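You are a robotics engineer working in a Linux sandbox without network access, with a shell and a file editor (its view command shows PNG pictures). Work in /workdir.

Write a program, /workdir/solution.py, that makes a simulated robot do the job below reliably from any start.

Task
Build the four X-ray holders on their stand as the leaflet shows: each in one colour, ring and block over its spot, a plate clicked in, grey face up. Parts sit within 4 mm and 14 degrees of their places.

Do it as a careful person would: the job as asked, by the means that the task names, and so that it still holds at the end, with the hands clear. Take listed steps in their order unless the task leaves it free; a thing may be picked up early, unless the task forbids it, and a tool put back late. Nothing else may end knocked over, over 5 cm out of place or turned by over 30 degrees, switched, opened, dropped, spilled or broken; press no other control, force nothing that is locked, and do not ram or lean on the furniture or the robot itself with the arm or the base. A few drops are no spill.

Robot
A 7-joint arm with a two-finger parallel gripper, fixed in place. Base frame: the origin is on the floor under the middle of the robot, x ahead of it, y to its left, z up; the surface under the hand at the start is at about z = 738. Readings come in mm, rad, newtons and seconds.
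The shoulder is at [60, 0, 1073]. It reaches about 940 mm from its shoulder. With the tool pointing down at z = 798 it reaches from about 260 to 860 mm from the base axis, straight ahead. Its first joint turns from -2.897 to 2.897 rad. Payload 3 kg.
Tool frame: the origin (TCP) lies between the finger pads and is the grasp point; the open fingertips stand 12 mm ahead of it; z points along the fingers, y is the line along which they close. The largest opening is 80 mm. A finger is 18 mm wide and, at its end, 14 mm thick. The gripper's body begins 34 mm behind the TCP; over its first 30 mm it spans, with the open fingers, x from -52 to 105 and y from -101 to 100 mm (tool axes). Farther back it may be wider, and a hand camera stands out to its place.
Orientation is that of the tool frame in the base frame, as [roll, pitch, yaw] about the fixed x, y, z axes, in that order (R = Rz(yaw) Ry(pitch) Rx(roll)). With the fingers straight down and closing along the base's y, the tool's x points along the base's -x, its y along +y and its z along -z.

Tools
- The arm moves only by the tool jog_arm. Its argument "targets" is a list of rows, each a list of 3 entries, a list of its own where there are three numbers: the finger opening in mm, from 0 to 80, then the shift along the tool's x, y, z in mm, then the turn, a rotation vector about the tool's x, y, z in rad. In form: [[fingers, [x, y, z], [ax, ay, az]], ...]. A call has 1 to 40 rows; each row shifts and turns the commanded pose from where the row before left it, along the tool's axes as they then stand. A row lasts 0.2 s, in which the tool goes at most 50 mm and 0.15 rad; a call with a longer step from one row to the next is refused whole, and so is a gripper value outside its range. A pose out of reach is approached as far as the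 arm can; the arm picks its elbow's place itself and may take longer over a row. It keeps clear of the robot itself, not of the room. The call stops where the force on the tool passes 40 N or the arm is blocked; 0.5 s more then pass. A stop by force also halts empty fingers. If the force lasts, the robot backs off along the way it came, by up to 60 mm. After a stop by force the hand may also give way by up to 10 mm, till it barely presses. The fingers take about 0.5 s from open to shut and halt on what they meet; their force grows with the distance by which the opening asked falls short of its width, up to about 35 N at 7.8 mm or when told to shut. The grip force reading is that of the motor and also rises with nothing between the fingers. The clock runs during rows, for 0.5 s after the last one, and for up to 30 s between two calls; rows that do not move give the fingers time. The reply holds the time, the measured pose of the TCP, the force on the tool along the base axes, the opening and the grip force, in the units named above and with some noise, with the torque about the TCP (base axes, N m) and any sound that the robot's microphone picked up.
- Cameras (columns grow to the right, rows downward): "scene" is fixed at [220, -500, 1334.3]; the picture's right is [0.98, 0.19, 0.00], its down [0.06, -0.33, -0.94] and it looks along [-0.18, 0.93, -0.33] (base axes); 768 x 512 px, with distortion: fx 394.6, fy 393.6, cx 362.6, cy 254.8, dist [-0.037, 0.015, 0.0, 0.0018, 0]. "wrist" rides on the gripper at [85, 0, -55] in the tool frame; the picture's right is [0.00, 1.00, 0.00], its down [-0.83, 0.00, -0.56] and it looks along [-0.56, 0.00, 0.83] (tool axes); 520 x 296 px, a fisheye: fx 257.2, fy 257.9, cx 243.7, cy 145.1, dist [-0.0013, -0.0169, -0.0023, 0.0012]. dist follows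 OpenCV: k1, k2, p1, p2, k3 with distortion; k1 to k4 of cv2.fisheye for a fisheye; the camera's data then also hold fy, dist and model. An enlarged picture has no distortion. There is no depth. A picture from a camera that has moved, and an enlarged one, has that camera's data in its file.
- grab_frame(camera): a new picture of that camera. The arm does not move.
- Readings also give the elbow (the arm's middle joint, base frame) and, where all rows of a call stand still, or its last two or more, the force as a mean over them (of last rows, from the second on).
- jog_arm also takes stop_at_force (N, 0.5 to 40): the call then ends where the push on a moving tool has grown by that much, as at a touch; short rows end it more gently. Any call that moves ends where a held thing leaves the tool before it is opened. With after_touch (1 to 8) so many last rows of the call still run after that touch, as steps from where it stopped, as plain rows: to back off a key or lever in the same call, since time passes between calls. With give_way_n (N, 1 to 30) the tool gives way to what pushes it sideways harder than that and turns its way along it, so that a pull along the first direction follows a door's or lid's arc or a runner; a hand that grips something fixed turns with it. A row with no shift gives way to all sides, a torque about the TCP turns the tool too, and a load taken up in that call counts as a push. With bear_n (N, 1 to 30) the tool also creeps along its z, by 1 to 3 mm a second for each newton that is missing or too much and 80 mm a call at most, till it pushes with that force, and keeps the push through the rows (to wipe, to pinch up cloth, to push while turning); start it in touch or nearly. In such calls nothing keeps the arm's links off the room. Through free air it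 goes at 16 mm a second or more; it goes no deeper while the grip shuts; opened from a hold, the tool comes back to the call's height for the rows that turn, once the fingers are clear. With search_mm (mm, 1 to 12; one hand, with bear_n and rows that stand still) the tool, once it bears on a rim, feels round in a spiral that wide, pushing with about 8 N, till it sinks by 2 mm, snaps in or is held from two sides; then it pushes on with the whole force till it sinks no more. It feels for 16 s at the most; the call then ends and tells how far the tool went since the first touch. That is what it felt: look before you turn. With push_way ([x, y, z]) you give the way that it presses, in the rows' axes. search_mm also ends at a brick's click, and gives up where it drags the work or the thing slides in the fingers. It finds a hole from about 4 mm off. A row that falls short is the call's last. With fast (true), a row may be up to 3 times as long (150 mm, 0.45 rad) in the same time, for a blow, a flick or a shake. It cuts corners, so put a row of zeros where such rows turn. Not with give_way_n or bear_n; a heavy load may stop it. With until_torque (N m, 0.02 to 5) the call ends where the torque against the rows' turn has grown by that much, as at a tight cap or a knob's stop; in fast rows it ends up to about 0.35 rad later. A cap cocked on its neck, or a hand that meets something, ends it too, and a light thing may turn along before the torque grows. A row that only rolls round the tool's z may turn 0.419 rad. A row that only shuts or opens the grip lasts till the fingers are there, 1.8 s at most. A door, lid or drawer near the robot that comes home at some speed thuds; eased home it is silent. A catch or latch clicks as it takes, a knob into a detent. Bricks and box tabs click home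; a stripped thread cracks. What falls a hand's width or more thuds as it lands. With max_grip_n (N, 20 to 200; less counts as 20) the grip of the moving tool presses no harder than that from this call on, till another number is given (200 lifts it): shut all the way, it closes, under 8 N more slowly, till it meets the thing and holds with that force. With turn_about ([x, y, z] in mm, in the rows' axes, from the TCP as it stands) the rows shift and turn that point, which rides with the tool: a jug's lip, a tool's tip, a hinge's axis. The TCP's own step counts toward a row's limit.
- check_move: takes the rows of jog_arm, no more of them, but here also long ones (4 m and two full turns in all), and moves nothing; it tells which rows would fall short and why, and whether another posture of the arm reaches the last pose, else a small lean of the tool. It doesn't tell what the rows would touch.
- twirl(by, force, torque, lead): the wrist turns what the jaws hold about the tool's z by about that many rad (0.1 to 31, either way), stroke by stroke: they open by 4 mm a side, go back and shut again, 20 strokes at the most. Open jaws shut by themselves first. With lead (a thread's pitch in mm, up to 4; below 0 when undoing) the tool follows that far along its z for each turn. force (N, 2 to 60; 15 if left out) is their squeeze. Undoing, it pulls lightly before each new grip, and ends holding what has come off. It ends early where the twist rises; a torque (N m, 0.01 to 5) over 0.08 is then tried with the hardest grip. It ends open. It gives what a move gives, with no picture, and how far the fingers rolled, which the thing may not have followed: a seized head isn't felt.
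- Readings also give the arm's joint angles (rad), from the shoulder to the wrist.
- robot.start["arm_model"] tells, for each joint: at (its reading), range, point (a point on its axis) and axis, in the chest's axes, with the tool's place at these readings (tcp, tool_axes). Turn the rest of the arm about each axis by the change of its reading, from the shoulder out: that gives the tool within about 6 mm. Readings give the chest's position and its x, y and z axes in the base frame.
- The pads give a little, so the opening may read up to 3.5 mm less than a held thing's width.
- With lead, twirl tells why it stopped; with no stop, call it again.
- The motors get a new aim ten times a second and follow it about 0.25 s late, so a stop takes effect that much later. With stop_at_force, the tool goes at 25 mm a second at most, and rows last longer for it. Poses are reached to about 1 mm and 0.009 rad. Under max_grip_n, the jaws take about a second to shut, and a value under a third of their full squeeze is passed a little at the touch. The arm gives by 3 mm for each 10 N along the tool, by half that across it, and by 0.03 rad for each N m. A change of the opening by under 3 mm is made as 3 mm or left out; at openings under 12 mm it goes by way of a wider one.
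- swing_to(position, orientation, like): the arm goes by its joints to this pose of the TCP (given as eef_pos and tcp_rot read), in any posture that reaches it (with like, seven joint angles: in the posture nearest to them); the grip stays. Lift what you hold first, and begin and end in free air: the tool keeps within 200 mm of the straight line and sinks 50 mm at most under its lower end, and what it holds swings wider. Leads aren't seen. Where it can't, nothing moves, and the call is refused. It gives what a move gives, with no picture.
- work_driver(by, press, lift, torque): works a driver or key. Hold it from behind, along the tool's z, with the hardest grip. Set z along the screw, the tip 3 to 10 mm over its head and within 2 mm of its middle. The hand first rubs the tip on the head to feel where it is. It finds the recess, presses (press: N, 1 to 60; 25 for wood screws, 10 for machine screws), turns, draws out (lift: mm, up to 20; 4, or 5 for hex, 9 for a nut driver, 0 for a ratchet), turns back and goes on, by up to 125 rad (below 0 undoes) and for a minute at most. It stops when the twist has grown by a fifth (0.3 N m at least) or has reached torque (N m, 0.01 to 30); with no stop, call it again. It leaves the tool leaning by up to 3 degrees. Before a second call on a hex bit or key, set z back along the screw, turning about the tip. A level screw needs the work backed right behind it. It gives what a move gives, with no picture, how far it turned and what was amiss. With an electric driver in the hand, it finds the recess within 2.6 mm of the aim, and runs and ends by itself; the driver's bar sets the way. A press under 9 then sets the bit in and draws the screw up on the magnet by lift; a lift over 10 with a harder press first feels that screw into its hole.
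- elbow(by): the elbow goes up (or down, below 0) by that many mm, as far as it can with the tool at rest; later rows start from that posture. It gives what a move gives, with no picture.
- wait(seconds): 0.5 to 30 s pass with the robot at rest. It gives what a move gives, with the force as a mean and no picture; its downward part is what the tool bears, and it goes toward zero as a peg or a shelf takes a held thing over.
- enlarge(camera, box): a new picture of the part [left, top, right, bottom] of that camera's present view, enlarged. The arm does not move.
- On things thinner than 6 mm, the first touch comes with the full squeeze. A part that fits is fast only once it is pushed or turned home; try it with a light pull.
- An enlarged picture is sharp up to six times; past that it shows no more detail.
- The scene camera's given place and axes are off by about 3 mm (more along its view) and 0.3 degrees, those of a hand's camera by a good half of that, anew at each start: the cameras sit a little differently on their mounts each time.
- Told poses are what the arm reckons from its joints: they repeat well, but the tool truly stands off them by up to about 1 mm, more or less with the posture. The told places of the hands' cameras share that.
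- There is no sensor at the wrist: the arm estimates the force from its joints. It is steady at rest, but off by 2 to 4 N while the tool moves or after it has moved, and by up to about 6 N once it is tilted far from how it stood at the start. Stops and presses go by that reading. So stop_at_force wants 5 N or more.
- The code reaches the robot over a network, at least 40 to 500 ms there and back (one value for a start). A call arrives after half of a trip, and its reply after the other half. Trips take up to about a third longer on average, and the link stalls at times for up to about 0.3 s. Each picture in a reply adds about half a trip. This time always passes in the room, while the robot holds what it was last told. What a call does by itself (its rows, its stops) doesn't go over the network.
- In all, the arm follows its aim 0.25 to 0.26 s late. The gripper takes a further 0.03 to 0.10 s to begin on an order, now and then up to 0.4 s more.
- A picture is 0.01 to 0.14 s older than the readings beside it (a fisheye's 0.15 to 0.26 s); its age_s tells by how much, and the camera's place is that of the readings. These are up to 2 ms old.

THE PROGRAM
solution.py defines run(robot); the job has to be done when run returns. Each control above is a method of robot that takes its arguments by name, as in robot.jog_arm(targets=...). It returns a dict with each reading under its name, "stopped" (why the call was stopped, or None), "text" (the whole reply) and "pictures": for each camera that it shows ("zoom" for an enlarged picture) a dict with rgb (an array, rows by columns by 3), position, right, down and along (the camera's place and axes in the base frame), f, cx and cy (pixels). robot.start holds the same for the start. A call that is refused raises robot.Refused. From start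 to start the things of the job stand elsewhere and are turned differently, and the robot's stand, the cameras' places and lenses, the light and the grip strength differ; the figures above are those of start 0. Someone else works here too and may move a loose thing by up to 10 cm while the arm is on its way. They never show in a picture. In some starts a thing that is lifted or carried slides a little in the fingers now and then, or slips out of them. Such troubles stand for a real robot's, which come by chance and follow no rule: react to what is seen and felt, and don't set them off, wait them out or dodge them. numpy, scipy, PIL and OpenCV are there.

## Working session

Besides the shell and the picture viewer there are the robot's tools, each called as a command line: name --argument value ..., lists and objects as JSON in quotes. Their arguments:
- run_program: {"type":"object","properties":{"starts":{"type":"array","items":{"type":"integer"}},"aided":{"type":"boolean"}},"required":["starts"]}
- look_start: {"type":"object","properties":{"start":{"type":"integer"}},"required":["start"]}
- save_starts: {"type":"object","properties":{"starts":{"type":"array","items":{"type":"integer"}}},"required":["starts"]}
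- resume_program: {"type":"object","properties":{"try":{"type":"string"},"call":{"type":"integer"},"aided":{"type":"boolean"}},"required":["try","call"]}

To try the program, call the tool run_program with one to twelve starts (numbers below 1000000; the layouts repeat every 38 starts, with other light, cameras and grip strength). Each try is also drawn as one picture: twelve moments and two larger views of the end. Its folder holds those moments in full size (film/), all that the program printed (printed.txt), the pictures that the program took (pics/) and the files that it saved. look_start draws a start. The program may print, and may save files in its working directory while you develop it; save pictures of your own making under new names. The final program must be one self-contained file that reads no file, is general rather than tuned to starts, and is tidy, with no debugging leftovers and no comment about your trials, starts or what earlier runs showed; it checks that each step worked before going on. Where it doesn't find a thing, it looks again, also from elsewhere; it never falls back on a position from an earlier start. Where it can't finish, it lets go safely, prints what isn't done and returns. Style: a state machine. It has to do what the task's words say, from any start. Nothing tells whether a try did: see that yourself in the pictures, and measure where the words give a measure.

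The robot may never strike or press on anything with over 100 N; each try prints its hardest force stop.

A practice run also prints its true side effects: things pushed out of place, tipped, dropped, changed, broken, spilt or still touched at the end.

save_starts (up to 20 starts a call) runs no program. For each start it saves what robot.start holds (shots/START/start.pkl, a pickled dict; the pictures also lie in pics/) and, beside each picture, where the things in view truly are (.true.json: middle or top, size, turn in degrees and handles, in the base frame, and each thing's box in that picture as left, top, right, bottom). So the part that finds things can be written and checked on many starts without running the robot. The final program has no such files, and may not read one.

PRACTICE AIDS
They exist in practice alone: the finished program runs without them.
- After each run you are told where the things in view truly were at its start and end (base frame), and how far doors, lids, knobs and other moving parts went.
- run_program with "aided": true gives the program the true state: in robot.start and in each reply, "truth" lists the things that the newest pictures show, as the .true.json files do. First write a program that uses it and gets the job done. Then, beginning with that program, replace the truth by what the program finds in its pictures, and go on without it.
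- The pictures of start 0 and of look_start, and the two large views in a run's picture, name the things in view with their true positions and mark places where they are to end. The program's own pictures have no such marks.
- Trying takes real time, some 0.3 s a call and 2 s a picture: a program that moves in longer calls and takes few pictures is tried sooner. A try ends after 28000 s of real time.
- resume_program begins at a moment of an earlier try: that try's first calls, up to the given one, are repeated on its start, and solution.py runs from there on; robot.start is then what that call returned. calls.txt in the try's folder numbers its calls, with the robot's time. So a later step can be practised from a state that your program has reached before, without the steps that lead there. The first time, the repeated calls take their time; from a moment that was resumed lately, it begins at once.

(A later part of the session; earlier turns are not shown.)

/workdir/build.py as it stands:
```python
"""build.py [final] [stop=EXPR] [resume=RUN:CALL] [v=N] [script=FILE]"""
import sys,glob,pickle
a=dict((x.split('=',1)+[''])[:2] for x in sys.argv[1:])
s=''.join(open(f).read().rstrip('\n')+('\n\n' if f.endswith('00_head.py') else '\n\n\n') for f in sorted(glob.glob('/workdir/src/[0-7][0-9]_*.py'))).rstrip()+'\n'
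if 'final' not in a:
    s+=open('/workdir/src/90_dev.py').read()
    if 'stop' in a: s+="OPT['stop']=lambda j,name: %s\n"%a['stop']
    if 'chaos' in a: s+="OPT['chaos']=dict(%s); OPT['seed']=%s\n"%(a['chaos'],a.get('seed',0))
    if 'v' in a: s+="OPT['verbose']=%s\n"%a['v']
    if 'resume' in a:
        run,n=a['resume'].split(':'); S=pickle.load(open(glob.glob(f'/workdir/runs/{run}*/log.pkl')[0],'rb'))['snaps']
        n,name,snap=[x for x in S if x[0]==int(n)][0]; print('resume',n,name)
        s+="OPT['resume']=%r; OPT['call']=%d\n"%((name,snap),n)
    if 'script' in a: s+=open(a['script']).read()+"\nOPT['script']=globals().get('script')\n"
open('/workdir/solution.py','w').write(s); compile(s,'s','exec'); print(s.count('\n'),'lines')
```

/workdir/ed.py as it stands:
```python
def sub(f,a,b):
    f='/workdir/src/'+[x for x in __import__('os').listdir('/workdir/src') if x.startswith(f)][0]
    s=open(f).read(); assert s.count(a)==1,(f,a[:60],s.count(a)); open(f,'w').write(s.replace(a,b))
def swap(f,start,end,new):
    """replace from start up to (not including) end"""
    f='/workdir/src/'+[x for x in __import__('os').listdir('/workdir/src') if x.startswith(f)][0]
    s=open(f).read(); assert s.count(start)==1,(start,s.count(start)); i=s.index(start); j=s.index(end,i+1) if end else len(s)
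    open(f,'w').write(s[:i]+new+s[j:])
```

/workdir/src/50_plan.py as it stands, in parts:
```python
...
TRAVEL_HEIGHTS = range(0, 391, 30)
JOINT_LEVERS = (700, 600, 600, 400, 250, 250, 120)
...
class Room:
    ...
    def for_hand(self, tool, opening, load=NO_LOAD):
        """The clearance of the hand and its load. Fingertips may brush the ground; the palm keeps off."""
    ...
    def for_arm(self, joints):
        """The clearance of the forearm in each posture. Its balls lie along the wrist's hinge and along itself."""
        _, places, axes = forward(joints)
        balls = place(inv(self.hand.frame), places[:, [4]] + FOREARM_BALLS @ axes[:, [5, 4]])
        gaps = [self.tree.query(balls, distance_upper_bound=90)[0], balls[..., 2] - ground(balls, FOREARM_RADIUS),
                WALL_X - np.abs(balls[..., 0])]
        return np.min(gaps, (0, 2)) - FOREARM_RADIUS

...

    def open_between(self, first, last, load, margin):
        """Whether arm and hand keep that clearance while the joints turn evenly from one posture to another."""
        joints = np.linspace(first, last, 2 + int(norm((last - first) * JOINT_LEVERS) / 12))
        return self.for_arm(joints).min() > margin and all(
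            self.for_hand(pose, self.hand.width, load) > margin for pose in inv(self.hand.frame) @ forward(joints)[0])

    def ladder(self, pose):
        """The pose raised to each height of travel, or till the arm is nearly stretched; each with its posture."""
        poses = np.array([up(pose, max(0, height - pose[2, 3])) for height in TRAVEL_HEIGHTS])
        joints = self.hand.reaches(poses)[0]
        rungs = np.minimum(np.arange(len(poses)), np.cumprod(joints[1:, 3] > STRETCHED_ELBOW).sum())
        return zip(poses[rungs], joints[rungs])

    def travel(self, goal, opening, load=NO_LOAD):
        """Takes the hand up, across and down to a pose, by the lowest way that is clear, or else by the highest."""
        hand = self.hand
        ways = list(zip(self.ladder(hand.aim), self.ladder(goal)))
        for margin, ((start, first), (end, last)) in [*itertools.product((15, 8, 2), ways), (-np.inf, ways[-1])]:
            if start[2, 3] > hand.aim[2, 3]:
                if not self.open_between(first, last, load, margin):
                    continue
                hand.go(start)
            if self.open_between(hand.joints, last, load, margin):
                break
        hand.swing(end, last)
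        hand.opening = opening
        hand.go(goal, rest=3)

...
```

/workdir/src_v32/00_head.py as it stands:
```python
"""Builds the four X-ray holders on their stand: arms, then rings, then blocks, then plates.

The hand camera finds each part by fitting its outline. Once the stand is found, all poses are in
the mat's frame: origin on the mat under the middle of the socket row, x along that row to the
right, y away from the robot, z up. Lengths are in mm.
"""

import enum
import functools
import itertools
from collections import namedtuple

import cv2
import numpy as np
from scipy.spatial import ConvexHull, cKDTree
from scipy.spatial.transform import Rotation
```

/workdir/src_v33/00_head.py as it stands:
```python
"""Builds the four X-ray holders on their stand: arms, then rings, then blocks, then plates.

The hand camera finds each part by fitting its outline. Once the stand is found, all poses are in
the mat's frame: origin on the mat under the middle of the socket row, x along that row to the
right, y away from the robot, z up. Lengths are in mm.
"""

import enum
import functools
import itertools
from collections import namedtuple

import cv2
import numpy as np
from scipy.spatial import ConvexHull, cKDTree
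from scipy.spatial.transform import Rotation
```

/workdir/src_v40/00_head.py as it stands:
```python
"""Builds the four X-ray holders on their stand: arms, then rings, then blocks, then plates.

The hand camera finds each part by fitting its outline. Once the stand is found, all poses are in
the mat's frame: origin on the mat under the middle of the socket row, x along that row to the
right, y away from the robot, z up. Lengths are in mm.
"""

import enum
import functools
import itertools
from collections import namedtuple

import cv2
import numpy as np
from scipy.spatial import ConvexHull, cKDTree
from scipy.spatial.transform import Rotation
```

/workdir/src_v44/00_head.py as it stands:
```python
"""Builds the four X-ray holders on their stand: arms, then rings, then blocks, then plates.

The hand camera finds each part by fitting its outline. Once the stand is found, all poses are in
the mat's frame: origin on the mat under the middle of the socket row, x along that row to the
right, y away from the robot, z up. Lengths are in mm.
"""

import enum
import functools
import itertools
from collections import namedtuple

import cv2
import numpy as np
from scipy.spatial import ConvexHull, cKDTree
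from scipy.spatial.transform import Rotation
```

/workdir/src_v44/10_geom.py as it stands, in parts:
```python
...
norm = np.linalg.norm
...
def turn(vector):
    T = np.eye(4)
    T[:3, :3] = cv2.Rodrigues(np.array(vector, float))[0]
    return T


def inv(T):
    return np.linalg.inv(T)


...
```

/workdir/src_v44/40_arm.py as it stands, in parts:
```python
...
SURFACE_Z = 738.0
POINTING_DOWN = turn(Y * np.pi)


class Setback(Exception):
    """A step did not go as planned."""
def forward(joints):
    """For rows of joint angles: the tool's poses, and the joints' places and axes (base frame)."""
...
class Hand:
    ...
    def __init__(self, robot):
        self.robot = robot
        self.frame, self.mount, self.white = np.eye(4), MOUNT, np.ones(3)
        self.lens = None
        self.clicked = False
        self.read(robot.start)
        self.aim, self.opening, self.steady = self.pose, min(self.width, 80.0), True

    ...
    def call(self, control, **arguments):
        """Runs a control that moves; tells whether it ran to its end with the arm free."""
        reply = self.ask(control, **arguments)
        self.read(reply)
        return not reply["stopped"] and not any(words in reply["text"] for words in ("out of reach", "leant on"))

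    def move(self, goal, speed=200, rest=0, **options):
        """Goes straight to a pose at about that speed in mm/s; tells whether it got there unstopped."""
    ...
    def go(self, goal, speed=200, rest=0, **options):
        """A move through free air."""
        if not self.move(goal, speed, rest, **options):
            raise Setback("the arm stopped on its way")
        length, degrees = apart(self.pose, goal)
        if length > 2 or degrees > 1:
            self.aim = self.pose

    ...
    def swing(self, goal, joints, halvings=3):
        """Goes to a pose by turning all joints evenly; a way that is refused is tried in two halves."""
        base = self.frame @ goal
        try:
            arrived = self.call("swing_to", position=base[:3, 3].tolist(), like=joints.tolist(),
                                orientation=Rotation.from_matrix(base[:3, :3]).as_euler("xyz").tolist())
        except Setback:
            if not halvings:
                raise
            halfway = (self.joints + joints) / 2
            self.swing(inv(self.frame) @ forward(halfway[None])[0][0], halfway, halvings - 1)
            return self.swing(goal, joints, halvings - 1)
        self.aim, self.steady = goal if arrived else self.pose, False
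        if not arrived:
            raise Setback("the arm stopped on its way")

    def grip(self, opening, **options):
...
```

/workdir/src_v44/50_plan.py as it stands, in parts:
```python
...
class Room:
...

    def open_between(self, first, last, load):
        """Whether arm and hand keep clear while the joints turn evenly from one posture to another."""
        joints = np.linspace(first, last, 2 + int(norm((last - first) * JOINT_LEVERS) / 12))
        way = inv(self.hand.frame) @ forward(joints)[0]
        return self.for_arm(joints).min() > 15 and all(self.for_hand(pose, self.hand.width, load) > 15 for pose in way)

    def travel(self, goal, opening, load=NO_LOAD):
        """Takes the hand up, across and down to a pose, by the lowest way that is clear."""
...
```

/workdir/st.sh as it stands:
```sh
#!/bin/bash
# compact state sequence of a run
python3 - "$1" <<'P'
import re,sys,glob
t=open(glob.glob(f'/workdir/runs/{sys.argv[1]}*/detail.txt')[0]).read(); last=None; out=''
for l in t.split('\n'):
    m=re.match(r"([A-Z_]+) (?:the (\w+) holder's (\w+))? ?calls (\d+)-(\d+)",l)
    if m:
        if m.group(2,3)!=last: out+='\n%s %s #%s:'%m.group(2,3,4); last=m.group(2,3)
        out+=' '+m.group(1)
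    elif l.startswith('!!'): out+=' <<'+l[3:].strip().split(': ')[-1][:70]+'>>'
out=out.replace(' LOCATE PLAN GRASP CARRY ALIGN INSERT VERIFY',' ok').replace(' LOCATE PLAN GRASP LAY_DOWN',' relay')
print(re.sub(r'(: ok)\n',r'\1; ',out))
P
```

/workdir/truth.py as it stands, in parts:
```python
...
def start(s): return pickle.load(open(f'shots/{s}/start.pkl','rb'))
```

```bash
cd /workdir && export OMP_NUM_THREADS=1 OPENBLAS_NUM_THREADS=1 && cat > tmp/e.py <<'E'
from ed import *
swap('50','    def open_between(self','    def ladder(self','''    def open_between(self, first, last, load):
        """Whether arm and hand keep clear while the joints turn evenly from one posture to another."""
        joints = np.linspace(first, last, 2 + int(norm((last - first) * JOINT_LEVERS) / 12))
        way = inv(self.hand.frame) @ forward(joints)[0]
        return self.for_arm(joints).min() > 15 and all(self.for_hand(pose, self.hand.width, load) > 15 for pose in way)

''')
swap('50','        ways = list(zip(self.ladder','        hand.swing(end, last)','''        for height, (start, first), (end, last) in zip(TRAVEL_HEIGHTS, self.ladder(hand.aim), self.ladder(goal)):
            if start[2, 3] > hand.aim[2, 3]:
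                if height < TRAVEL_HEIGHTS[-1] and not self.open_between(first, last, load):
                    continue
                hand.go(start)
            if self.open_between(hand.joints, last, load):
                break
''')
E
./py tmp/e.py && sed -n 112,142p src/50_plan.py; grep -n "WALL_X" src/[0-9]*.py; python3 build.py resume=045_start123:596 v=2 "stop=name=='VERIFY'"
```

```text
    def open_between(self, first, last, load):
        """Whether arm and hand keep clear while the joints turn evenly from one posture to another."""
        joints = np.linspace(first, last, 2 + int(norm((last - first) * JOINT_LEVERS) / 12))
        way = inv(self.hand.frame) @ forward(joints)[0]
        return self.for_arm(joints).min() > 15 and all(self.for_hand(pose, self.hand.width, load) > 15 for pose in way)

    def ladder(self, pose):
        """The pose raised to each height of travel, or till the arm is nearly stretched; each with its posture."""
        poses = np.array([up(pose, max(0, height - pose[2, 3])) for height in TRAVEL_HEIGHTS])
        joints = self.hand.reaches(poses)[0]
        rungs = np.minimum(np.arange(len(poses)), np.cumprod(joints[1:, 3] > STRETCHED_ELBOW).sum())
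        return zip(poses[rungs], joints[rungs])

    def travel(self, goal, opening, load=NO_LOAD):
        """Takes the hand up, across and down to a pose, by the lowest way that is clear, or else by the highest."""
        hand = self.hand
        for height, (start, first), (end, last) in zip(TRAVEL_HEIGHTS, self.ladder(hand.aim), self.ladder(goal)):
            if start[2, 3] > hand.aim[2, 3]:
                if height < TRAVEL_HEIGHTS[-1] and not self.open_between(first, last, load):
                    continue
                hand.go(start)
            if self.open_between(hand.joints, last, load):
                break
        hand.swing(end, last)
        hand.opening = opening
        hand.go(goal, rest=3)

    def viewpoint(self, point, heading, slope, distance, hiders):
        """The clear tool pose that best sees the point from about that heading and slope off the vertical (degrees)."""
        options = sorted(itertools.product(range(-120, 121, 20), (0, -12, 12, -24, 24), (0, 50, 100, 180)),
src/20_model.py:37:WALL_X = 570.0
src/32_fit.py:114:    return (np.abs(x) < WALL_X) & (y > -345) & (y < 340) & ~behind
src/50_plan.py:93:                   WALL_X - np.abs(palm[:, 0]).max(), self.around(load), (load[:, 2] - ground(load)).min(initial=99))
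src/50_plan.py:100:                WALL_X - np.abs(balls[..., 0])]
resume 596 CHOOSE
1949 lines
```

resume_program --try "045_start123" --call 596 --aided true

```text
start 123: the program ran to its end; ended at 991 s after 28 calls; force stops 0; side effects: none; picture: runs/046_start123/film.png
truly, at the start (base frame, mm): teal collared arm middle [454.0, 404.0, 819.0], turned -42.0 degrees; teal aiming ring middle [723.0, 319.0, 765.0], turned -42.0 degrees; teal holder block middle [834.0, 174.0, 753.0], turned -13.0 degrees; orange collared arm middle [404.0, 348.0, 819.0], turned -42.0 degrees; orange aiming ring middle [343.0, 655.0, 765.0], turned -42.0 degrees; orange holder block middle [637.0, 226.0, 781.0], turned -42.0 degrees; purple collared arm middle [405.0, 447.0, 819.0], turned -42.0 degrees; purple aiming ring middle [601.0, 105.0, 765.0], turned -105.0 degrees; purple holder block middle [252.0, 534.0, 763.0], turned -77.0 degrees; green collared arm middle [356.0, 391.0, 819.0], turned -42.0 degrees; green aiming ring middle [411.0, 594.0, 765.0], turned -42.0 degrees; green holder block middle [226.0, 440.0, 763.0], turned 8.0 degrees; sleeved plate middle [521.0, 344.0, 767.0], turned -42.0 degrees; sleeved plate middle [468.0, 284.0, 767.0], turned -42.0 degrees; sleeved plate middle [578.0, 295.0, 767.0], turned -42.0 degrees; sleeved plate middle [525.0, 235.0, 767.0], turned -42.0 degrees
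truly, at the end (base frame, mm): teal collared arm middle [491.0, 548.0, 833.0], turned -41.0 degrees; teal aiming ring middle [471.0, 525.0, 831.0], turned -41.0 degrees; teal holder block middle [472.0, 527.0, 891.0], turned -41.0 degrees; orange collared arm middle [550.0, 496.0, 833.0], turned -42.0 degrees; orange aiming ring middle [530.0, 473.0, 831.0], turned -42.0 degrees; orange holder block middle [531.0, 475.0, 891.0], turned -42.0 degrees; purple collared arm middle [608.0, 444.0, 833.0], turned -42.0 degrees; purple aiming ring middle [587.0, 422.0, 831.0], turned -42.0 degrees; purple holder block middle [589.0, 424.0, 891.0], turned -42.0 degrees; green collared arm middle [666.0, 393.0, 833.0], turned -42.0 degrees; green aiming ring middle [646.0, 370.0, 831.0], turned -42.0 degrees; green holder block middle [647.0, 372.0, 891.0], turned -42.0 degrees; sleeved plate middle [521.0, 344.0, 767.0], turned -42.0 degrees; sleeved plate middle [468.0, 284.0, 767.0], turned -42.0 degrees; sleeved plate middle [577.0, 294.0, 767.0], turned -42.0 degrees; sleeved plate middle [524.0, 235.0, 767.0], turned -42.0 degrees
STOPPED by dev
```

```bash
cd /workdir && export OMP_NUM_THREADS=1 OPENBLAS_NUM_THREADS=1 && cat > tmp/e.py <<'E'
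from ed import *
sub('40','''        return not reply["stopped"] and not any(words in reply["text"] for words in ("out of reach", "leant on"))
''','''        self.hitch = reply["stopped"] or ", ".join(words for words in WARNINGS if words in reply["text"])
        return not self.hitch
''')
sub('40','''        if not self.move(goal, speed, rest, **options):
            raise Setback("the arm stopped on its way")
''','''        if not self.move(goal, speed, rest, **options):
            raise Setback(f"a move was cut short ({self.hitch})")
''')
sub('40','''        if not arrived:
            raise Setback("the arm stopped on its way")
''','''        if not arrived:
            raise Setback(f"a swing was cut short ({self.hitch})")
''')
sub('40','        self.lens = None\n','        self.lens = self.hitch = None\n')
sub('40','POINTING_DOWN = turn(Y * np.pi)\n','POINTING_DOWN = turn(Y * np.pi)\nWARNINGS = ("out of reach", "leant on")\n')
E
./py tmp/e.py && python3 build.py
```

```text
1948 lines
```

run_program --starts '[130,131,132,133,134,135,136,137,138]' --aided true

```text
start 130: the program ran to its end; ended at 1231 s after 752 calls; force stops 0; side effects: none; picture: runs/047_start130/film.png
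truly, at the start (base frame, mm): teal collared arm middle [434.0, 504.0, 811.0], turned -34.0 degrees; teal aiming ring middle [712.0, 456.0, 758.0], turned -34.0 degrees; teal holder block middle [694.0, 250.0, 755.0], turned -34.0 degrees; orange collared arm middle [392.0, 441.0, 811.0], turned -34.0 degrees; orange aiming ring middle [289.0, 737.0, 758.0], turned -34.0 degrees; orange holder block middle [590.0, 328.0, 755.0], turned -75.0 degrees; purple collared arm middle [380.0, 540.0, 811.0], turned -34.0 degrees; purple aiming ring middle [791.0, 322.0, 756.0], turned 156.0 degrees; purple holder block middle [265.0, 523.0, 755.0], turned 57.0 degrees; green collared arm middle [338.0, 477.0, 811.0], turned -34.0 degrees; green aiming ring middle [365.0, 686.0, 758.0], turned -34.0 degrees; green holder block middle [309.0, 637.0, 755.0], turned 58.0 degrees; sleeved plate middle [509.0, 454.0, 759.0], turned -34.0 degrees; sleeved plate middle [465.0, 387.0, 759.0], turned -34.0 degrees; sleeved plate middle [571.0, 412.0, 759.0], turned -34.0 degrees; sleeved plate middle [527.0, 346.0, 759.0], turned -34.0 degrees
truly, at the end (base frame, mm): teal collared arm middle [451.0, 651.0, 825.0], turned -34.0 degrees; teal aiming ring middle [434.0, 626.0, 823.0], turned -34.0 degrees; teal holder block middle [435.0, 628.0, 884.0], turned -34.0 degrees; orange collared arm middle [516.0, 608.0, 825.0], turned -34.0 degrees; orange aiming ring middle [499.0, 583.0, 823.0], turned -34.0 degrees; orange holder block middle [501.0, 584.0, 884.0], turned -34.0 degrees; purple collared arm middle [581.0, 565.0, 825.0], turned -33.0 degrees; purple aiming ring middle [564.0, 539.0, 823.0], turned -33.0 degrees; purple holder block middle [566.0, 541.0, 884.0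], turned -33.0 degrees; green collared arm middle [646.0, 522.0, 825.0], turned -34.0 degrees; green aiming ring middle [629.0, 496.0, 823.0], turned -34.0 degrees; green holder block middle [630.0, 498.0, 884.0], turned -34.0 degrees; sleeved plate middle [561.0, 533.0, 899.0], turned -33.0 degrees; sleeved plate middle [430.0, 620.0, 899.0], turned -33.0 degrees; sleeved plate middle [625.0, 491.0, 899.0], turned -34.0 degrees; sleeved plate middle [496.0, 576.0, 899.0], turned -34.0 degrees
All four holders are built.

start 131: the program ran to its end; ended at 985 s after 681 calls; force stops 0; side effects: none; picture: runs/047_start131/film.png
truly, at the start (base frame, mm): teal collared arm middle [492.0, 363.0, 809.0], turned -47.0 degrees; teal aiming ring middle [674.0, 160.0, 756.0], turned -133.0 degrees; teal holder block middle [727.0, 71.0, 748.0], turned 30.0 degrees; orange collared arm middle [437.0, 312.0, 809.0], turned -47.0 degrees; orange aiming ring middle [246.0, 463.0, 756.0], turned -109.0 degrees; orange holder block middle [624.0, 97.0, 753.0], turned 123.0 degrees; purple collared arm middle [448.0, 411.0, 809.0], turned -47.0 degrees; purple aiming ring middle [828.0, 128.0, 753.0], turned -96.0 degrees; purple holder block middle [315.0, 394.0, 752.0], turned -47.0 degrees; green collared arm middle [393.0, 360.0, 809.0], turned -47.0 degrees; green aiming ring middle [457.0, 583.0, 756.0], turned 150.0 degrees; green holder block middle [353.0, 532.0, 763.0], turned -71.0 degrees; sleeved plate middle [553.0, 297.0, 757.0], turned -47.0 degrees; sleeved plate middle [495.0, 243.0, 757.0], turned -47.0 degrees; sleeved plate middle [604.0, 242.0, 757.0], turned -47.0 degrees; sleeved plate middle [546.0, 188.0, 757.0],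 turned -47.0 degrees
truly, at the end (base frame, mm): teal collared arm middle [543.0, 502.0, 823.0], turned -47.0 degrees; teal aiming ring middle [521.0, 481.0, 821.0], turned -47.0 degrees; teal holder block middle [523.0, 483.0, 881.0], turned -47.0 degrees; orange collared arm middle [597.0, 445.0, 823.0], turned -47.0 degrees; orange aiming ring middle [574.0, 424.0, 821.0], turned -47.0 degrees; orange holder block middle [576.0, 426.0, 881.0], turned -47.0 degrees; purple collared arm middle [649.0, 388.0, 823.0], turned -47.0 degrees; purple aiming ring middle [627.0, 367.0, 821.0], turned -47.0 degrees; purple holder block middle [628.0, 369.0, 881.0], turned -47.0 degrees; green collared arm middle [703.0, 331.0, 823.0], turned -47.0 degrees; green aiming ring middle [680.0, 310.0, 821.0], turned -47.0 degrees; green holder block middle [682.0, 311.0, 881.0], turned -47.0 degrees; sleeved plate middle [622.0, 363.0, 897.0], turned -47.0 degrees; sleeved plate middle [516.0, 476.0, 897.0], turned -47.0 degrees; sleeved plate middle [676.0, 305.0, 897.0], turned -47.0 degrees; sleeved plate middle [569.0, 419.0, 897.0], turned -47.0 degrees
All four holders are built.

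start 132: the program ran to its end; ended at 1194 s after 747 calls; force stops 0; side effects: none; picture: runs/047_start132/film.png
truly, at the start (base frame, mm): teal collared arm middle [320.0, 577.0, 804.0], turned -31.0 degrees; teal aiming ring middle [600.0, 542.0, 750.0], turned -31.0 degrees; teal holder block middle [658.0, 438.0, 748.0], turned 41.0 degrees; orange collared arm middle [281.0, 512.0, 804.0], turned -31.0 degrees; orange aiming ring middle [164.0, 803.0, 750.0], turned -31.0 degrees; orange holder block middle [500.0, 417.0, 748.0], turned -152.0 degrees; purple collared arm middle [264.0, 610.0, 804.0], turned -31.0 degrees; purple aiming ring middle [763.0, 496.0, 745.0], turned -61.0 degrees; purple holder block middle [201.0, 651.0, 748.0], turned 64.0 degrees; green collared arm middle [225.0, 546.0, 804.0], turned -31.0 degrees; green aiming ring middle [243.0, 756.0, 750.0], turned -31.0 degrees; green holder block middle [45.0, 591.0, 748.0], turned -88.0 degrees; sleeved plate middle [397.0, 530.0, 752.0], turned -31.0 degrees; sleeved plate middle [356.0, 462.0, 752.0], turned -31.0 degrees; sleeved plate middle [461.0, 492.0, 752.0], turned -31.0 degrees; sleeved plate middle [420.0, 423.0, 752.0], turned -31.0 degrees
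truly, at the end (base frame, mm): teal aiming ring middle [314.0, 699.0, 816.0], turned -31.0 degrees; teal holder block middle [315.0, 701.0, 876.0], turned -31.0 degrees; orange collared arm middle [397.0, 685.0, 818.0], turned -31.0 degrees; orange aiming ring middle [381.0, 659.0, 816.0], turned -31.0 degrees; orange holder block middle [382.0, 661.0, 876.0], turned -31.0 degrees; purple collared arm middle [464.0, 645.0, 818.0], turned -31.0 degrees; purple aiming ring middle [448.0, 619.0, 816.0], turned -31.0 degrees; purple holder block middle [449.0, 621.0, 876.0], turned -31.0 degrees; green collared arm middle [531.0, 605.0, 818.0], turned -31.0 degrees; green aiming ring middle [515.0, 578.0, 816.0], turned -31.0 degrees; green holder block middle [517.0, 580.0, 876.0], turned -31.0 degrees; sleeved plate middle [444.0, 613.0, 892.0], turned -31.0 degrees; sleeved plate middle [310.0, 693.0, 892.0], turned -31.0 degrees; sleeved plate middle [512.0, 572.0, 892.0], turned -31.0 degrees; sleeved plate middle [377.0, 653.0, 892.0], turned -31.0 degrees; holder stand middle [416.0, 641.0, 766.0], turned -31.0 degrees
All four holders are built.

start 133: the program ran to its end; ended at 1040 s after 727 calls; force stops 0; side effects: none; picture: runs/047_start133/film.png
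truly, at the start (base frame, mm): teal collared arm middle [472.0, 498.0, 811.0], turned -47.0 degrees; teal aiming ring middle [719.0, 360.0, 757.0], turned 12.0 degrees; teal holder block middle [684.0, 215.0, 754.0], turned 100.0 degrees; orange collared arm middle [417.0, 447.0, 811.0], turned -47.0 degrees; orange aiming ring middle [385.0, 759.0, 757.0], turned -47.0 degrees; orange holder block middle [588.0, 272.0, 754.0], turned -177.0 degrees; purple collared arm middle [428.0, 545.0, 811.0], turned -47.0 degrees; purple aiming ring middle [783.0, 270.0, 757.0], turned 163.0 degrees; purple holder block middle [281.0, 553.0, 754.0], turned 16.0 degrees; green collared arm middle [373.0, 494.0, 811.0], turned -47.0 degrees; green aiming ring middle [402.0, 657.0, 757.0], turned 124.0 degrees; green holder block middle [303.0, 661.0, 772.0], turned -47.0 degrees; sleeved plate middle [533.0, 432.0, 759.0], turned -47.0 degrees; sleeved plate middle [475.0, 377.0, 759.0], turned -47.0 degrees; sleeved plate middle [585.0, 377.0, 759.0], turned -47.0 degrees; sleeved plate middle [526.0, 323.0, 759.0], turned -47.0 degrees
truly, at the end (base frame, mm): teal aiming ring middle [501.0, 617.0, 823.0], turned -47.0 degrees; teal holder block middle [502.0, 618.0, 883.0], turned -47.0 degrees; orange collared arm middle [577.0, 580.0, 825.0], turned -47.0 degrees; orange aiming ring middle [554.0, 559.0, 823.0], turned -47.0 degrees; orange holder block middle [556.0, 561.0, 883.0], turned -47.0 degrees; purple collared arm middle [630.0, 523.0, 825.0], turned -47.0 degrees; purple aiming ring middle [607.0, 502.0, 823.0], turned -47.0 degrees; purple holder block middle [609.0, 503.0, 883.0], turned -47.0 degrees; green collared arm middle [683.0, 466.0, 825.0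], turned -47.0 degrees; green aiming ring middle [660.0, 445.0, 823.0], turned -47.0 degrees; green holder block middle [662.0, 447.0, 883.0], turned -47.0 degrees; sleeved plate middle [603.0, 497.0, 898.0], turned -47.0 degrees; sleeved plate middle [496.0, 612.0, 898.0], turned -47.0 degrees; sleeved plate middle [656.0, 440.0, 898.0], turned -47.0 degrees; sleeved plate middle [549.0, 554.0, 898.0], turned -47.0 degrees; holder stand middle [583.0, 533.0, 773.0], turned -47.0 degrees
GRASP, the orange holder's ring: it has moved
All four holders are built.

start 134: the program ran to its end; ended at 1204 s after 750 calls; force stops 0; side effects: none; picture: runs/047_start134/film.png
truly, at the start (base frame, mm): teal collared arm middle [498.0, 443.0, 811.0], turned -38.0 degrees; teal aiming ring middle [780.0, 380.0, 757.0], turned 147.0 degrees; teal holder block middle [835.0, 149.0, 744.0], turned 78.0 degrees; orange collared arm middle [452.0, 384.0, 811.0], turned -38.0 degrees; orange aiming ring middle [371.0, 688.0, 757.0], turned -38.0 degrees; orange holder block middle [659.0, 289.0, 754.0], turned 141.0 degrees; purple collared arm middle [447.0, 483.0, 811.0], turned -38.0 degrees; purple aiming ring middle [840.0, 278.0, 757.0], turned 139.0 degrees; purple holder block middle [381.0, 569.0, 754.0], turned -96.0 degrees; green collared arm middle [400.0, 424.0, 811.0], turned -38.0 degrees; green aiming ring middle [444.0, 631.0, 757.0], turned -38.0 degrees; green holder block middle [269.0, 512.0, 754.0], turned 28.0 degrees; sleeved plate middle [569.0, 388.0, 759.0], turned -38.0 degrees; sleeved plate middle [519.0, 325.0, 759.0], turned -38.0 degrees; sleeved plate middle [628.0, 342.0, 759.0], turned -38.0 degrees; sleeved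 plate middle [578.0, 279.0, 759.0], turned -38.0 degrees
truly, at the end (base frame, mm): teal collared arm middle [527.0, 589.0, 825.0], turned -38.0 degrees; teal aiming ring middle [508.0, 565.0, 823.0], turned -38.0 degrees; teal holder block middle [509.0, 567.0, 883.0], turned -38.0 degrees; orange collared arm middle [588.0, 541.0, 825.0], turned -38.0 degrees; orange aiming ring middle [569.0, 517.0, 823.0], turned -38.0 degrees; orange holder block middle [570.0, 519.0, 883.0], turned -38.0 degrees; purple collared arm middle [650.0, 493.0, 825.0], turned -38.0 degrees; purple aiming ring middle [631.0, 469.0, 823.0], turned -38.0 degrees; purple holder block middle [632.0, 471.0, 883.0], turned -38.0 degrees; green collared arm middle [711.0, 445.0, 825.0], turned -38.0 degrees; green aiming ring middle [692.0, 421.0, 823.0], turned -38.0 degrees; green holder block middle [693.0, 423.0, 883.0], turned -38.0 degrees; sleeved plate middle [626.0, 463.0, 898.0], turned -38.0 degrees; sleeved plate middle [504.0, 560.0, 898.0], turned -38.0 degrees; sleeved plate middle [688.0, 415.0, 898.0], turned -38.0 degrees; sleeved plate middle [564.0, 512.0, 898.0], turned -38.0 degrees
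All four holders are built.

start 135: the program ran to its end; ended at 1292 s after 831 calls; force stops 0; side effects: none; picture: runs/047_start135/film.png
truly, at the start (base frame, mm): teal collared arm middle [320.0, 617.0, 807.0], turned -30.0 degrees; teal aiming ring middle [601.0, 585.0, 754.0], turned -30.0 degrees; teal holder block middle [786.0, 487.0, 741.0], turned 31.0 degrees; orange collared arm middle [282.0, 552.0, 807.0], turned -30.0 degrees; orange aiming ring middle [162.0, 842.0, 754.0], turned -30.0 degrees; orange holder block middle [528.0, 514.0, 751.0], turned 151.0 degrees; purple collared arm middle [264.0, 649.0, 807.0], turned -30.0 degrees; purple aiming ring middle [698.0, 575.0, 754.0], turned -50.0 degrees; purple holder block middle [169.0, 674.0, 751.0], turned 14.0 degrees; green collared arm middle [226.0, 585.0, 807.0], turned -30.0 degrees; green aiming ring middle [241.0, 795.0, 754.0], turned -30.0 degrees; green holder block middle [86.0, 713.0, 751.0], turned 177.0 degrees; sleeved plate middle [398.0, 571.0, 755.0], turned -30.0 degrees; sleeved plate middle [358.0, 502.0, 755.0], turned -30.0 degrees; sleeved plate middle [463.0, 534.0, 755.0], turned -30.0 degrees; sleeved plate middle [422.0, 464.0, 755.0], turned -30.0 degrees
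truly, at the end (base frame, mm): teal collared arm middle [329.0, 765.0, 821.0], turned -30.0 degrees; teal aiming ring middle [314.0, 739.0, 820.0], turned -30.0 degrees; teal holder block middle [315.0, 741.0, 880.0], turned -30.0 degrees; orange collared arm middle [396.0, 726.0, 821.0], turned -30.0 degrees; orange aiming ring middle [381.0, 699.0, 820.0], turned -30.0 degrees; orange holder block middle [382.0, 701.0, 880.0], turned -30.0 degrees; purple collared arm middle [464.0, 686.0, 821.0], turned -30.0 degrees; purple aiming ring middle [448.0, 660.0, 820.0], turned -30.0 degrees; purple holder block middle [450.0, 662.0, 880.0], turned -30.0 degrees; green collared arm middle [531.0, 647.0, 821.0], turned -30.0 degrees; green aiming ring middle [516.0, 620.0, 820.0], turned -30.0 degrees; green holder block middle [517.0, 622.0, 880.0], turned -30.0 degrees; sleeved plate middle [445.0, 654.0, 895.0], turned -30.0 degrees; sleeved plate middle [310.0, 733.0, 895.0], turned -30.0 degrees; sleeved plate middle [513.0, 614.0, 895.0], turned -30.0 degrees; sleeved plate middle [377.0, 693.0, 895.0], turned -30.0 degrees
All four holders are built.

start 136: the program ran to its end; ended at 2243 s after 1362 calls; force stops 0; side effects: none; picture: runs/047_start136/film.png
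truly, at the start (base frame, mm): teal collared arm middle [524.0, 385.0, 811.0], turned -55.0 degrees; teal aiming ring middle [774.0, 226.0, 757.0], turned 96.0 degrees; teal holder block middle [757.0, 79.0, 754.0], turned 93.0 degrees; orange collared arm middle [462.0, 342.0, 811.0], turned -55.0 degrees; orange aiming ring middle [473.0, 655.0, 757.0], turned -55.0 degrees; orange holder block middle [882.0, 186.0, 749.0], turned -150.0 degrees; purple collared arm middle [486.0, 438.0, 811.0], turned -55.0 degrees; purple aiming ring middle [580.0, 86.0, 757.0], turned -170.0 degrees; purple holder block middle [357.0, 468.0, 754.0], turned -13.0 degrees; green collared arm middle [425.0, 395.0, 811.0], turned -55.0 degrees; green aiming ring middle [526.0, 580.0, 757.0], turned -55.0 degrees; green holder block middle [337.0, 585.0, 750.0], turned -145.0 degrees; sleeved plate middle [576.0, 311.0, 759.0], turned -55.0 degrees; sleeved plate middle [510.0, 265.0, 759.0], turned -55.0 degrees; sleeved plate middle [619.0, 250.0, 759.0], turned -55.0 degrees; sleeved plate middle [553.0, 204.0, 759.0], turned -55.0 degrees
truly, at the end (base frame, mm): teal aiming ring middle [569.0, 498.0, 823.0], turned -55.0 degrees; teal holder block middle [571.0, 499.0, 883.0], turned -55.0 degrees; orange collared arm middle [638.0, 452.0, 825.0], turned -55.0 degrees; orange aiming ring middle [613.0, 435.0, 823.0], turned -55.0 degrees; orange holder block middle [615.0, 436.0, 883.0], turned -55.0 degrees; purple collared arm middle [684.0, 388.0, 825.0], turned -55.0 degrees; purple aiming ring middle [659.0, 370.0, 823.0], turned -55.0 degrees; purple holder block middle [661.0, 372.0, 883.0], turned -55.0 degrees; green collared arm middle [728.0, 325.0, 825.0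], turned 125.0 degrees; green aiming ring middle [703.0, 307.0, 823.0], turned -55.0 degrees; green holder block middle [705.0, 308.0, 883.0], turned -55.0 degrees; sleeved plate middle [653.0, 366.0, 898.0], turned -55.0 degrees; sleeved plate middle [563.0, 494.0, 898.0], turned -55.0 degrees; sleeved plate middle [698.0, 303.0, 898.0], turned -55.0 degrees; sleeved plate middle [608.0, 431.0, 898.0], turned -55.0 degrees; holder stand middle [639.0, 404.0, 773.0], turned -55.0 degrees
GRASP, the green holder's arm: a move was cut short (stopped in row 4: the held thing left the tool; the commanded pose is now the measured one)
CARRY, the green holder's arm: a move was cut short (stopped in row 3: the held thing left the tool; the commanded pose is now the measured one)
GRASP, the green holder's arm: it does not lie in the fingers as it should
GRASP, the green holder's arm: it does not lie in the fingers as it should
GRASP, the green holder's arm: it does not lie in the fingers as it should
All four holders are built.

start 137: the program ran to its end; ended at 1113 s after 740 calls; force stops 0; side effects: none; picture: runs/047_start137/film.png
truly, at the start (base frame, mm): teal collared arm middle [429.0, 394.0, 815.0], turned -40.0 degrees; teal aiming ring middle [718.0, 339.0, 762.0], turned -130.0 degrees; teal holder block middle [656.0, 98.0, 759.0], turned -12.0 degrees; orange collared arm middle [381.0, 337.0, 815.0], turned -40.0 degrees; orange aiming ring middle [312.0, 643.0, 762.0], turned -40.0 degrees; orange holder block middle [654.0, 236.0, 759.0], turned -36.0 degrees; purple collared arm middle [380.0, 436.0, 815.0], turned -40.0 degrees; purple aiming ring middle [795.0, 146.0, 752.0], turned 37.0 degrees; purple holder block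 middle [329.0, 527.0, 759.0], turned -113.0 degrees; green collared arm middle [331.0, 379.0, 815.0], turned -40.0 degrees; green aiming ring middle [391.0, 609.0, 762.0], turned 132.0 degrees; green holder block middle [208.0, 501.0, 759.0], turned -117.0 degrees; sleeved plate middle [498.0, 336.0, 763.0], turned -40.0 degrees; sleeved plate middle [447.0, 275.0, 763.0], turned -40.0 degrees; sleeved plate middle [556.0, 288.0, 763.0], turned -40.0 degrees; sleeved plate middle [504.0, 227.0, 763.0], turned -40.0 degrees
truly, at the end (base frame, mm): teal collared arm middle [464.0, 539.0, 829.0], turned -40.0 degrees; teal aiming ring middle [444.0, 515.0, 827.0], turned -40.0 degrees; teal holder block middle [446.0, 517.0, 887.0], turned -40.0 degrees; orange collared arm middle [523.0, 488.0, 829.0], turned -40.0 degrees; orange aiming ring middle [503.0, 465.0, 827.0], turned -40.0 degrees; orange holder block middle [505.0, 467.0, 887.0], turned -40.0 degrees; purple collared arm middle [583.0, 438.0, 829.0], turned -40.0 degrees; purple aiming ring middle [563.0, 415.0, 827.0], turned -40.0 degrees; purple holder block middle [564.0, 417.0, 887.0], turned -40.0 degrees; green collared arm middle [642.0, 388.0, 829.0], turned -40.0 degrees; green aiming ring middle [623.0, 365.0, 827.0], turned -40.0 degrees; green holder block middle [624.0, 366.0, 887.0], turned -40.0 degrees; sleeved plate middle [558.0, 410.0, 903.0], turned -40.0 degrees; sleeved plate middle [440.0, 510.0, 903.0], turned -40.0 degrees; sleeved plate middle [618.0, 359.0, 903.0], turned -40.0 degrees; sleeved plate middle [499.0, 460.0, 903.0], turned -40.0 degrees
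GRASP, the orange holder's ring: a move was cut short (stopped in row 4: the held thing left the tool; the commanded pose is now the measured one)
GRASP, the orange holder's ring: it has moved
All four holders are built.

start 138: the program ran to its end; ended at 1036 s after 730 calls; force stops 0; side effects: none; picture: runs/047_start138/film.png
truly, at the start (base frame, mm): teal collared arm middle [520.0, 259.0, 810.0], turned -50.0 degrees; teal aiming ring middle [772.0, 134.0, 756.0], turned -50.0 degrees; teal holder block middle [719.0, -9.0, 754.0], turned 51.0 degrees; orange collared arm middle [462.0, 212.0, 810.0], turned -50.0 degrees; orange aiming ring middle [448.0, 525.0, 756.0], turned -50.0 degrees; orange holder block middle [643.0, 63.0, 754.0], turned 106.0 degrees; purple collared arm middle [478.0, 309.0, 810.0], turned -50.0 degrees; purple aiming ring middle [897.0, 19.0, 746.0], turned -40.0 degrees; purple holder block middle [401.0, 329.0, 754.0], turned 19.0 degrees; green collared arm middle [421.0, 262.0, 810.0], turned -50.0 degrees; green aiming ring middle [507.0, 454.0, 756.0], turned -50.0 degrees; green holder block middle [374.0, 427.0, 754.0], turned 81.0 degrees; sleeved plate middle [577.0, 190.0, 758.0], turned -50.0 degrees; sleeved plate middle [516.0, 139.0, 758.0], turned -50.0 degrees; sleeved plate middle [625.0, 132.0, 758.0], turned -50.0 degrees; sleeved plate middle [563.0, 81.0, 758.0], turned -50.0 degrees
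truly, at the end (base frame, mm): teal collared arm middle [579.0, 396.0, 824.0], turned -50.0 degrees; teal aiming ring middle [555.0, 377.0, 822.0], turned -50.0 degrees; teal holder block middle [557.0, 379.0, 882.0], turned -50.0 degrees; orange collared arm middle [629.0, 336.0, 824.0], turned -50.0 degrees; orange aiming ring middle [605.0, 316.0, 822.0], turned -50.0 degrees; orange holder block middle [607.0, 318.0, 882.0], turned -50.0 degrees; purple collared arm middle [678.0, 276.0, 824.0], turned -50.0 degrees; purple aiming ring middle [655.0, 256.0, 822.0], turned -50.0 degrees; purple holder block middle [656.0, 258.0, 882.0], turned -51.0 degrees; green collared arm middle [728.0, 216.0, 824.0], turned -50.0 degrees; green aiming ring middle [704.0, 196.0, 822.0], turned -50.0 degrees; green holder block middle [706.0, 198.0, 882.0], turned -50.0 degrees; sleeved plate middle [649.0, 252.0, 898.0], turned -51.0 degrees; sleeved plate middle [549.0, 373.0, 898.0], turned -50.0 degrees; sleeved plate middle [699.0, 192.0, 898.0], turned -50.0 degrees; sleeved plate middle [599.0, 312.0, 898.0], turned -50.0 degrees
All four holders are built.
```

```bash
cd /workdir && ./st.sh 047_start136 | cut -c1-900; grep -n "green holder's arm\|TRUTH\|pick cost\|^!!" runs/047_start136/detail.txt | awk '/green holder.s arm/{f=1} f' | head -120 | cut -c1-170
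```

```text
None None #0: FIND_STAND CALIBRATE SURVEY
green arm #85: LOCATE PLAN GRASP <<the held thing left the tool; the commanded pose is now the measured o>> RECOVER LOCATE SURVEY
orange arm #109: ok; green arm #142: LOCATE PLAN GRASP CARRY <<the held thing left the tool; the commanded pose is now the measured o>> RECOVER LOCATE SURVEY SEARCH LOCATE SURVEY SEARCH LOCATE PLAN GRASP <<it does not lie in the fingers as it should>> RECOVER
purple arm #292: ok; teal arm #326: ok; green arm #359: LOCATE SURVEY SEARCH LOCATE SURVEY SEARCH LOCATE SURVEY SEARCH LOCATE PLAN GRASP <<it does not lie in the fingers as it should>> RECOVER LOCATE SURVEY SEARCH LOCATE SURVEY SEARCH LOCATE SURVEY SEARCH LOCATE PLAN GRASP <<it does not lie in the fingers as it should>> RECOVER LOCATE SURVEY SEARCH LOCATE SURVEY SEARCH LOCATE PLAN SHOVE ok
purple ring #833: ok; teal ring #866: relay ok
green ring #921: relay ok
orange ring #976: ok; purple block #1009: ok; green block #1042: relay ok
teal block #1096: ok; orange block #1130: relay ok
teal plate #1185: ok; orange plate #1224: ok; purple plate #1260: ok; green plate #1299: ok INSPECT PARK <<All four holders are built.>>
38:LOCATE the green holder's arm calls 85-91 t157 cpu 0.3
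40:    TRUTH [-114.8 -208.    61.5] tilt 0 mine [-115.1 -208.2   62.5]
41:PLAN the green holder's arm calls 91-91 t157 cpu 2.2
42:    pick cost 5.3 opening 18 tilt 6 pad [  0.   -0.4 112.5] dir [ 0.    0.1  -0.99] tumble False skew [0. 0. 0.]
44:GRASP the green holder's arm calls 91-98 t171 cpu 0.1
46:!! GRASP, the green holder's arm: a move was cut short (stopped in row 4: the held thing left the tool; the commanded pose is now the measured one)
47:RECOVER the green holder's arm calls 98-100 t174 cpu 0.0
48:LOCATE the green holder's arm calls 100-100 t174 cpu 0.0
49:    TRUTH [-113.6 -206.4   61.5] tilt 2 mine None
50:SURVEY the green holder's arm calls 100-109 t187 cpu 1.4
64:    TRUTH [-113.6 -206.4   61.5] tilt 2 mine [-114.5 -207.    62.1]
67:    TRUTH [ -50.2 -208.4   61.5] tilt 0 mine [ -50.2 -208.    62.5]
69:    pick cost 5.1 opening 18 tilt 6 pad [  0.   -0.4 112.5] dir [ 0.    0.1  -0.99] tumble False skew [0. 0. 0.]
79:    TRUTH [-38.4  -1.2 113.5] tilt 1 mine [-38.5  -1.2 114.5]
86:    TRUTH [-37.8  -0.4  75.5] tilt 0 mine [-38.6   0.1  76.6]
87:LOCATE the green holder's arm calls 142-148 t248 cpu 0.3
89:    TRUTH [-113.6 -206.4   61.5] tilt 2 mine [-114.1 -206.8   62.6]
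90:PLAN the green holder's arm calls 148-148 t248 cpu 1.4
91:    pick cost 5.1 opening 18 tilt 5 pad [  0.   -0.4 112.5] dir [ 0.    0.1  -0.99] tumble False skew [0. 0. 0.]
92:GRASP the green holder's arm calls 148-155 t260 cpu 0.1
95:CARRY the green holder's arm calls 155-156 t262 cpu 0.1
96:!! CARRY, the green holder's arm: a move was cut short (stopped in row 3: the held thing left the tool; the commanded pose is now the measured one)
97:RECOVER the green holder's arm calls 156-158 t265 cpu 0.0
98:LOCATE the green holder's arm calls 158-158 t265 cpu 0.0
99:    TRUTH [-133.1 -209.7   75.5] tilt 18 mine None
100:SURVEY the green holder's arm calls 158-167 t279 cpu 2.8
114:    TRUTH [-133.1 -209.7   75.5] tilt 18 mine None
115:SEARCH the green holder's arm calls 167-215 t356 cpu 14.7
133:    TRUTH [-133.1 -209.7   75.5] tilt 18 mine [-136.  -210.2   75.7]
134:LOCATE the green holder's arm calls 215-224 t372 cpu 4.8
139:    TRUTH [-133.1 -209.7   75.5] tilt 18 mine None
140:SURVEY the green holder's arm calls 224-233 t389 cpu 2.7
154:    TRUTH [-133.1 -209.7   75.5] tilt 18 mine None
155:SEARCH the green holder's arm calls 233-278 t465 cpu 16.0
174:    TRUTH [-133.1 -209.7   75.5] tilt 18 mine [-130.9 -211.5   76.2]
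175:LOCATE the green holder's arm calls 278-284 t476 cpu 2.8
179:    TRUTH [-133.1 -209.7   75.5] tilt 18 mine [-135.9 -209.3   74.7]
180:PLAN the green holder's arm calls 284-284 t476 cpu 1.5
181:    pick cost 5.3 opening 18 tilt 11 pad [  0.   -1.1 112.3] dir [ 0.    0.31 -0.95] tumble False skew [0. 0. 0.]
182:GRASP the green holder's arm calls 284-290 t490 cpu 0.1
184:!! GRASP, the green holder's arm: it does not lie in the fingers as it should
185:RECOVER the green holder's arm calls 290-292 t493 cpu 0.0
188:    TRUTH [-114.7 -133.4   61.5] tilt 0 mine [-115.  -132.8   62.5]
190:    pick cost 4.0 opening 18 tilt 12 pad [  0.   -0.7 112.4] dir [ 0.    0.21 -0.98] tumble False skew [0. 0. 0.]
200:    TRUTH [ 39.6   0.  112.5] tilt 0 mine [ 39.3  -0.  114.3]
207:    TRUTH [40.4 -0.5 75.5] tilt 0 mine [39.3 -0.2 76.5]
210:    TRUTH [ -49.5 -132.9   61.5] tilt 0 mine [ -50.  -133.    62.5]
212:    pick cost 3.9 opening 18 tilt 12 pad [  0.   -0.7 112.4] dir [ 0.    0.21 -0.98] tumble False skew [0. 0. 0.]
222:    TRUTH [-116.    -0.2  113.5] tilt 0 mine [-117.    -0.1  114.6]
229:    TRUTH [-116.    -0.2   75.5] tilt 0 mine [-117.1    0.3   76.5]
230:LOCATE the green holder's arm calls 359-368 t605 cpu 5.0
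235:    TRUTH [-135.9 -210.2   74.5] tilt 21 mine None
236:SURVEY the green holder's arm calls 368-377 t622 cpu 2.3
248:    TRUTH [-135.9 -210.2   74.5] tilt 21 mine None
249:SEARCH the green holder's arm calls 377-404 t669 cpu 11.6
261:    TRUTH [-135.9 -210.2   74.5] tilt 21 mine [-136.6 -206.8   75.1]
262:LOCATE the green holder's arm calls 404-413 t684 cpu 5.5
267:    TRUTH [-135.9 -210.2   74.5] tilt 21 mine None
268:SURVEY the green holder's arm calls 413-422 t703 cpu 2.3
280:    TRUTH [-135.9 -210.2   74.5] tilt 21 mine None
281:SEARCH the green holder's arm calls 422-449 t750 cpu 11.6
293:    TRUTH [-135.9 -210.2   74.5] tilt 21 mine [-136.6 -206.9   75. ]
294:LOCATE the green holder's arm calls 449-458 t765 cpu 5.2
299:    TRUTH [-135.9 -210.2   74.5] tilt 21 mine None
300:SURVEY the green holder's arm calls 458-467 t784 cpu 2.5
312:    TRUTH [-135.9 -210.2   74.5] tilt 21 mine None
313:SEARCH the green holder's arm calls 467-497 t834 cpu 15.3
327:    TRUTH [-135.9 -210.2   74.5] tilt 21 mine [-139.4 -207.5   73. ]
328:LOCATE the green holder's arm calls 497-506 t851 cpu 5.0
333:    TRUTH [-135.9 -210.2   74.5] tilt 21 mine [-140.7 -209.6   72.6]
334:PLAN the green holder's arm calls 506-506 t851 cpu 1.6
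335:    pick cost 6.1 opening 18 tilt 20 pad [  0.   -1.1 112.3] dir [ 0.    0.31 -0.95] tumble False skew [0. 0. 0.]
336:GRASP the green holder's arm calls 506-512 t867 cpu 0.1
338:!! GRASP, the green holder's arm: it does not lie in the fingers as it should
339:RECOVER the green holder's arm calls 512-514 t870 cpu 0.0
340:LOCATE the green holder's arm calls 514-524 t884 cpu 4.7
345:    TRUTH [-135.9 -210.2   74.5] tilt 21 mine None
346:SURVEY the green holder's arm calls 524-533 t902 cpu 2.4
358:    TRUTH [-135.9 -210.2   74.5] tilt 21 mine None
359:SEARCH the green holder's arm calls 533-557 t945 cpu 14.2
371:    TRUTH [-135.9 -210.2   74.5] tilt 21 mine [-139.5 -208.4   73.2]
372:LOCATE the green holder's arm calls 557-566 t961 cpu 4.9
377:    TRUTH [-135.9 -210.2   74.5] tilt 21 mine None
378:SURVEY the green holder's arm calls 566-575 t979 cpu 2.3
390:    TRUTH [-135.9 -210.2   74.5] tilt 21 mine None
391:SEARCH the green holder's arm calls 575-605 t1032 cpu 17.9
406:    TRUTH [-135.9 -210.2   74.5] tilt 21 mine [-139.9 -208.3   73. ]
407:LOCATE the green holder's arm calls 605-614 t1049 cpu 5.1
412:    TRUTH [-135.9 -210.2   74.5] tilt 21 mine None
413:SURVEY the green holder's arm calls 614-623 t1064 cpu 2.2
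425:    TRUTH [-135.9 -210.2   74.5] tilt 21 mine None
426:SEARCH the green holder's arm calls 623-638 t1090 cpu 8.6
434:    TRUTH [-135.9 -210.2   74.5] tilt 21 mine [-138.9 -208.6   73.7]
435:LOCATE the green holder's arm calls 638-647 t1106 cpu 4.7
440:    TRUTH [-135.9 -210.2   74.5] tilt 21 mine [-140.5 -209.6   72.8]
441:PLAN the green holder's arm calls 647-647 t1106 cpu 1.5
442:    pick cost 6.0 opening 18 tilt 20 pad [  0.   -1.1 112.3] dir [ 0.    0.31 -0.95] tumble False skew [0. 0. 0.]
443:GRASP the green holder's arm calls 647-653 t1122 cpu 0.1
445:!! GRASP, the green holder's arm: it does not lie in the fingers as it should
446:RECOVER the green holder's arm calls 653-655 t1124 cpu 0.0
447:LOCATE the green holder's arm calls 655-665 t1138 cpu 4.9
452:    TRUTH [-135.9 -210.2   74.5] tilt 21 mine None
453:SURVEY the green holder's arm calls 665-674 t1156 cpu 2.3
465:    TRUTH [-135.9 -210.2   74.5] tilt 21 mine None
466:SEARCH the green holder's arm calls 674-704 t1204 cpu 12.9
479:    TRUTH [-135.9 -210.2   74.5] tilt 21 mine [-138.4 -207.4   74.2]
480:LOCATE the green holder's arm calls 704-713 t1220 cpu 5.4
485:    TRUTH [-135.9 -210.2   74.5] tilt 21 mine None
486:SURVEY the green holder's arm calls 713-722 t1238 cpu 2.4
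498:    TRUTH [-135.9 -210.2   74.5] tilt 21 mine None
499:SEARCH the green holder's arm calls 722-770 t1322 cpu 20.7
519:    TRUTH [-135.9 -210.2   74.5] tilt 21 mine [-132.8 -212.5   75.4]
520:LOCATE the green holder's arm calls 770-776 t1335 cpu 2.8
524:    TRUTH [-135.9 -210.2   74.5] tilt 21 mine [-136.6 -206.9   75. ]
525:PLAN the green holder's arm calls 776-776 t1335 cpu 0.0
526:    pick cost 6.0 opening 18 tilt 20 pad [  0.   -1.1 112.3] dir [ 0.    0.31 -0.95] tumble False skew [0. 0. 0.]
527:SHOVE the green holder's arm calls 776-782 t1352 cpu 2.2
528:LOCATE the green holder's arm calls 782-801 t1378 cpu 1.5
532:    TRUTH [-114.6 -301.2   -4.5] tilt 98 mine [-115.4 -300.6   -0.9]
533:PLAN the green holder's arm calls 801-801 t1378 cpu 1.4
```

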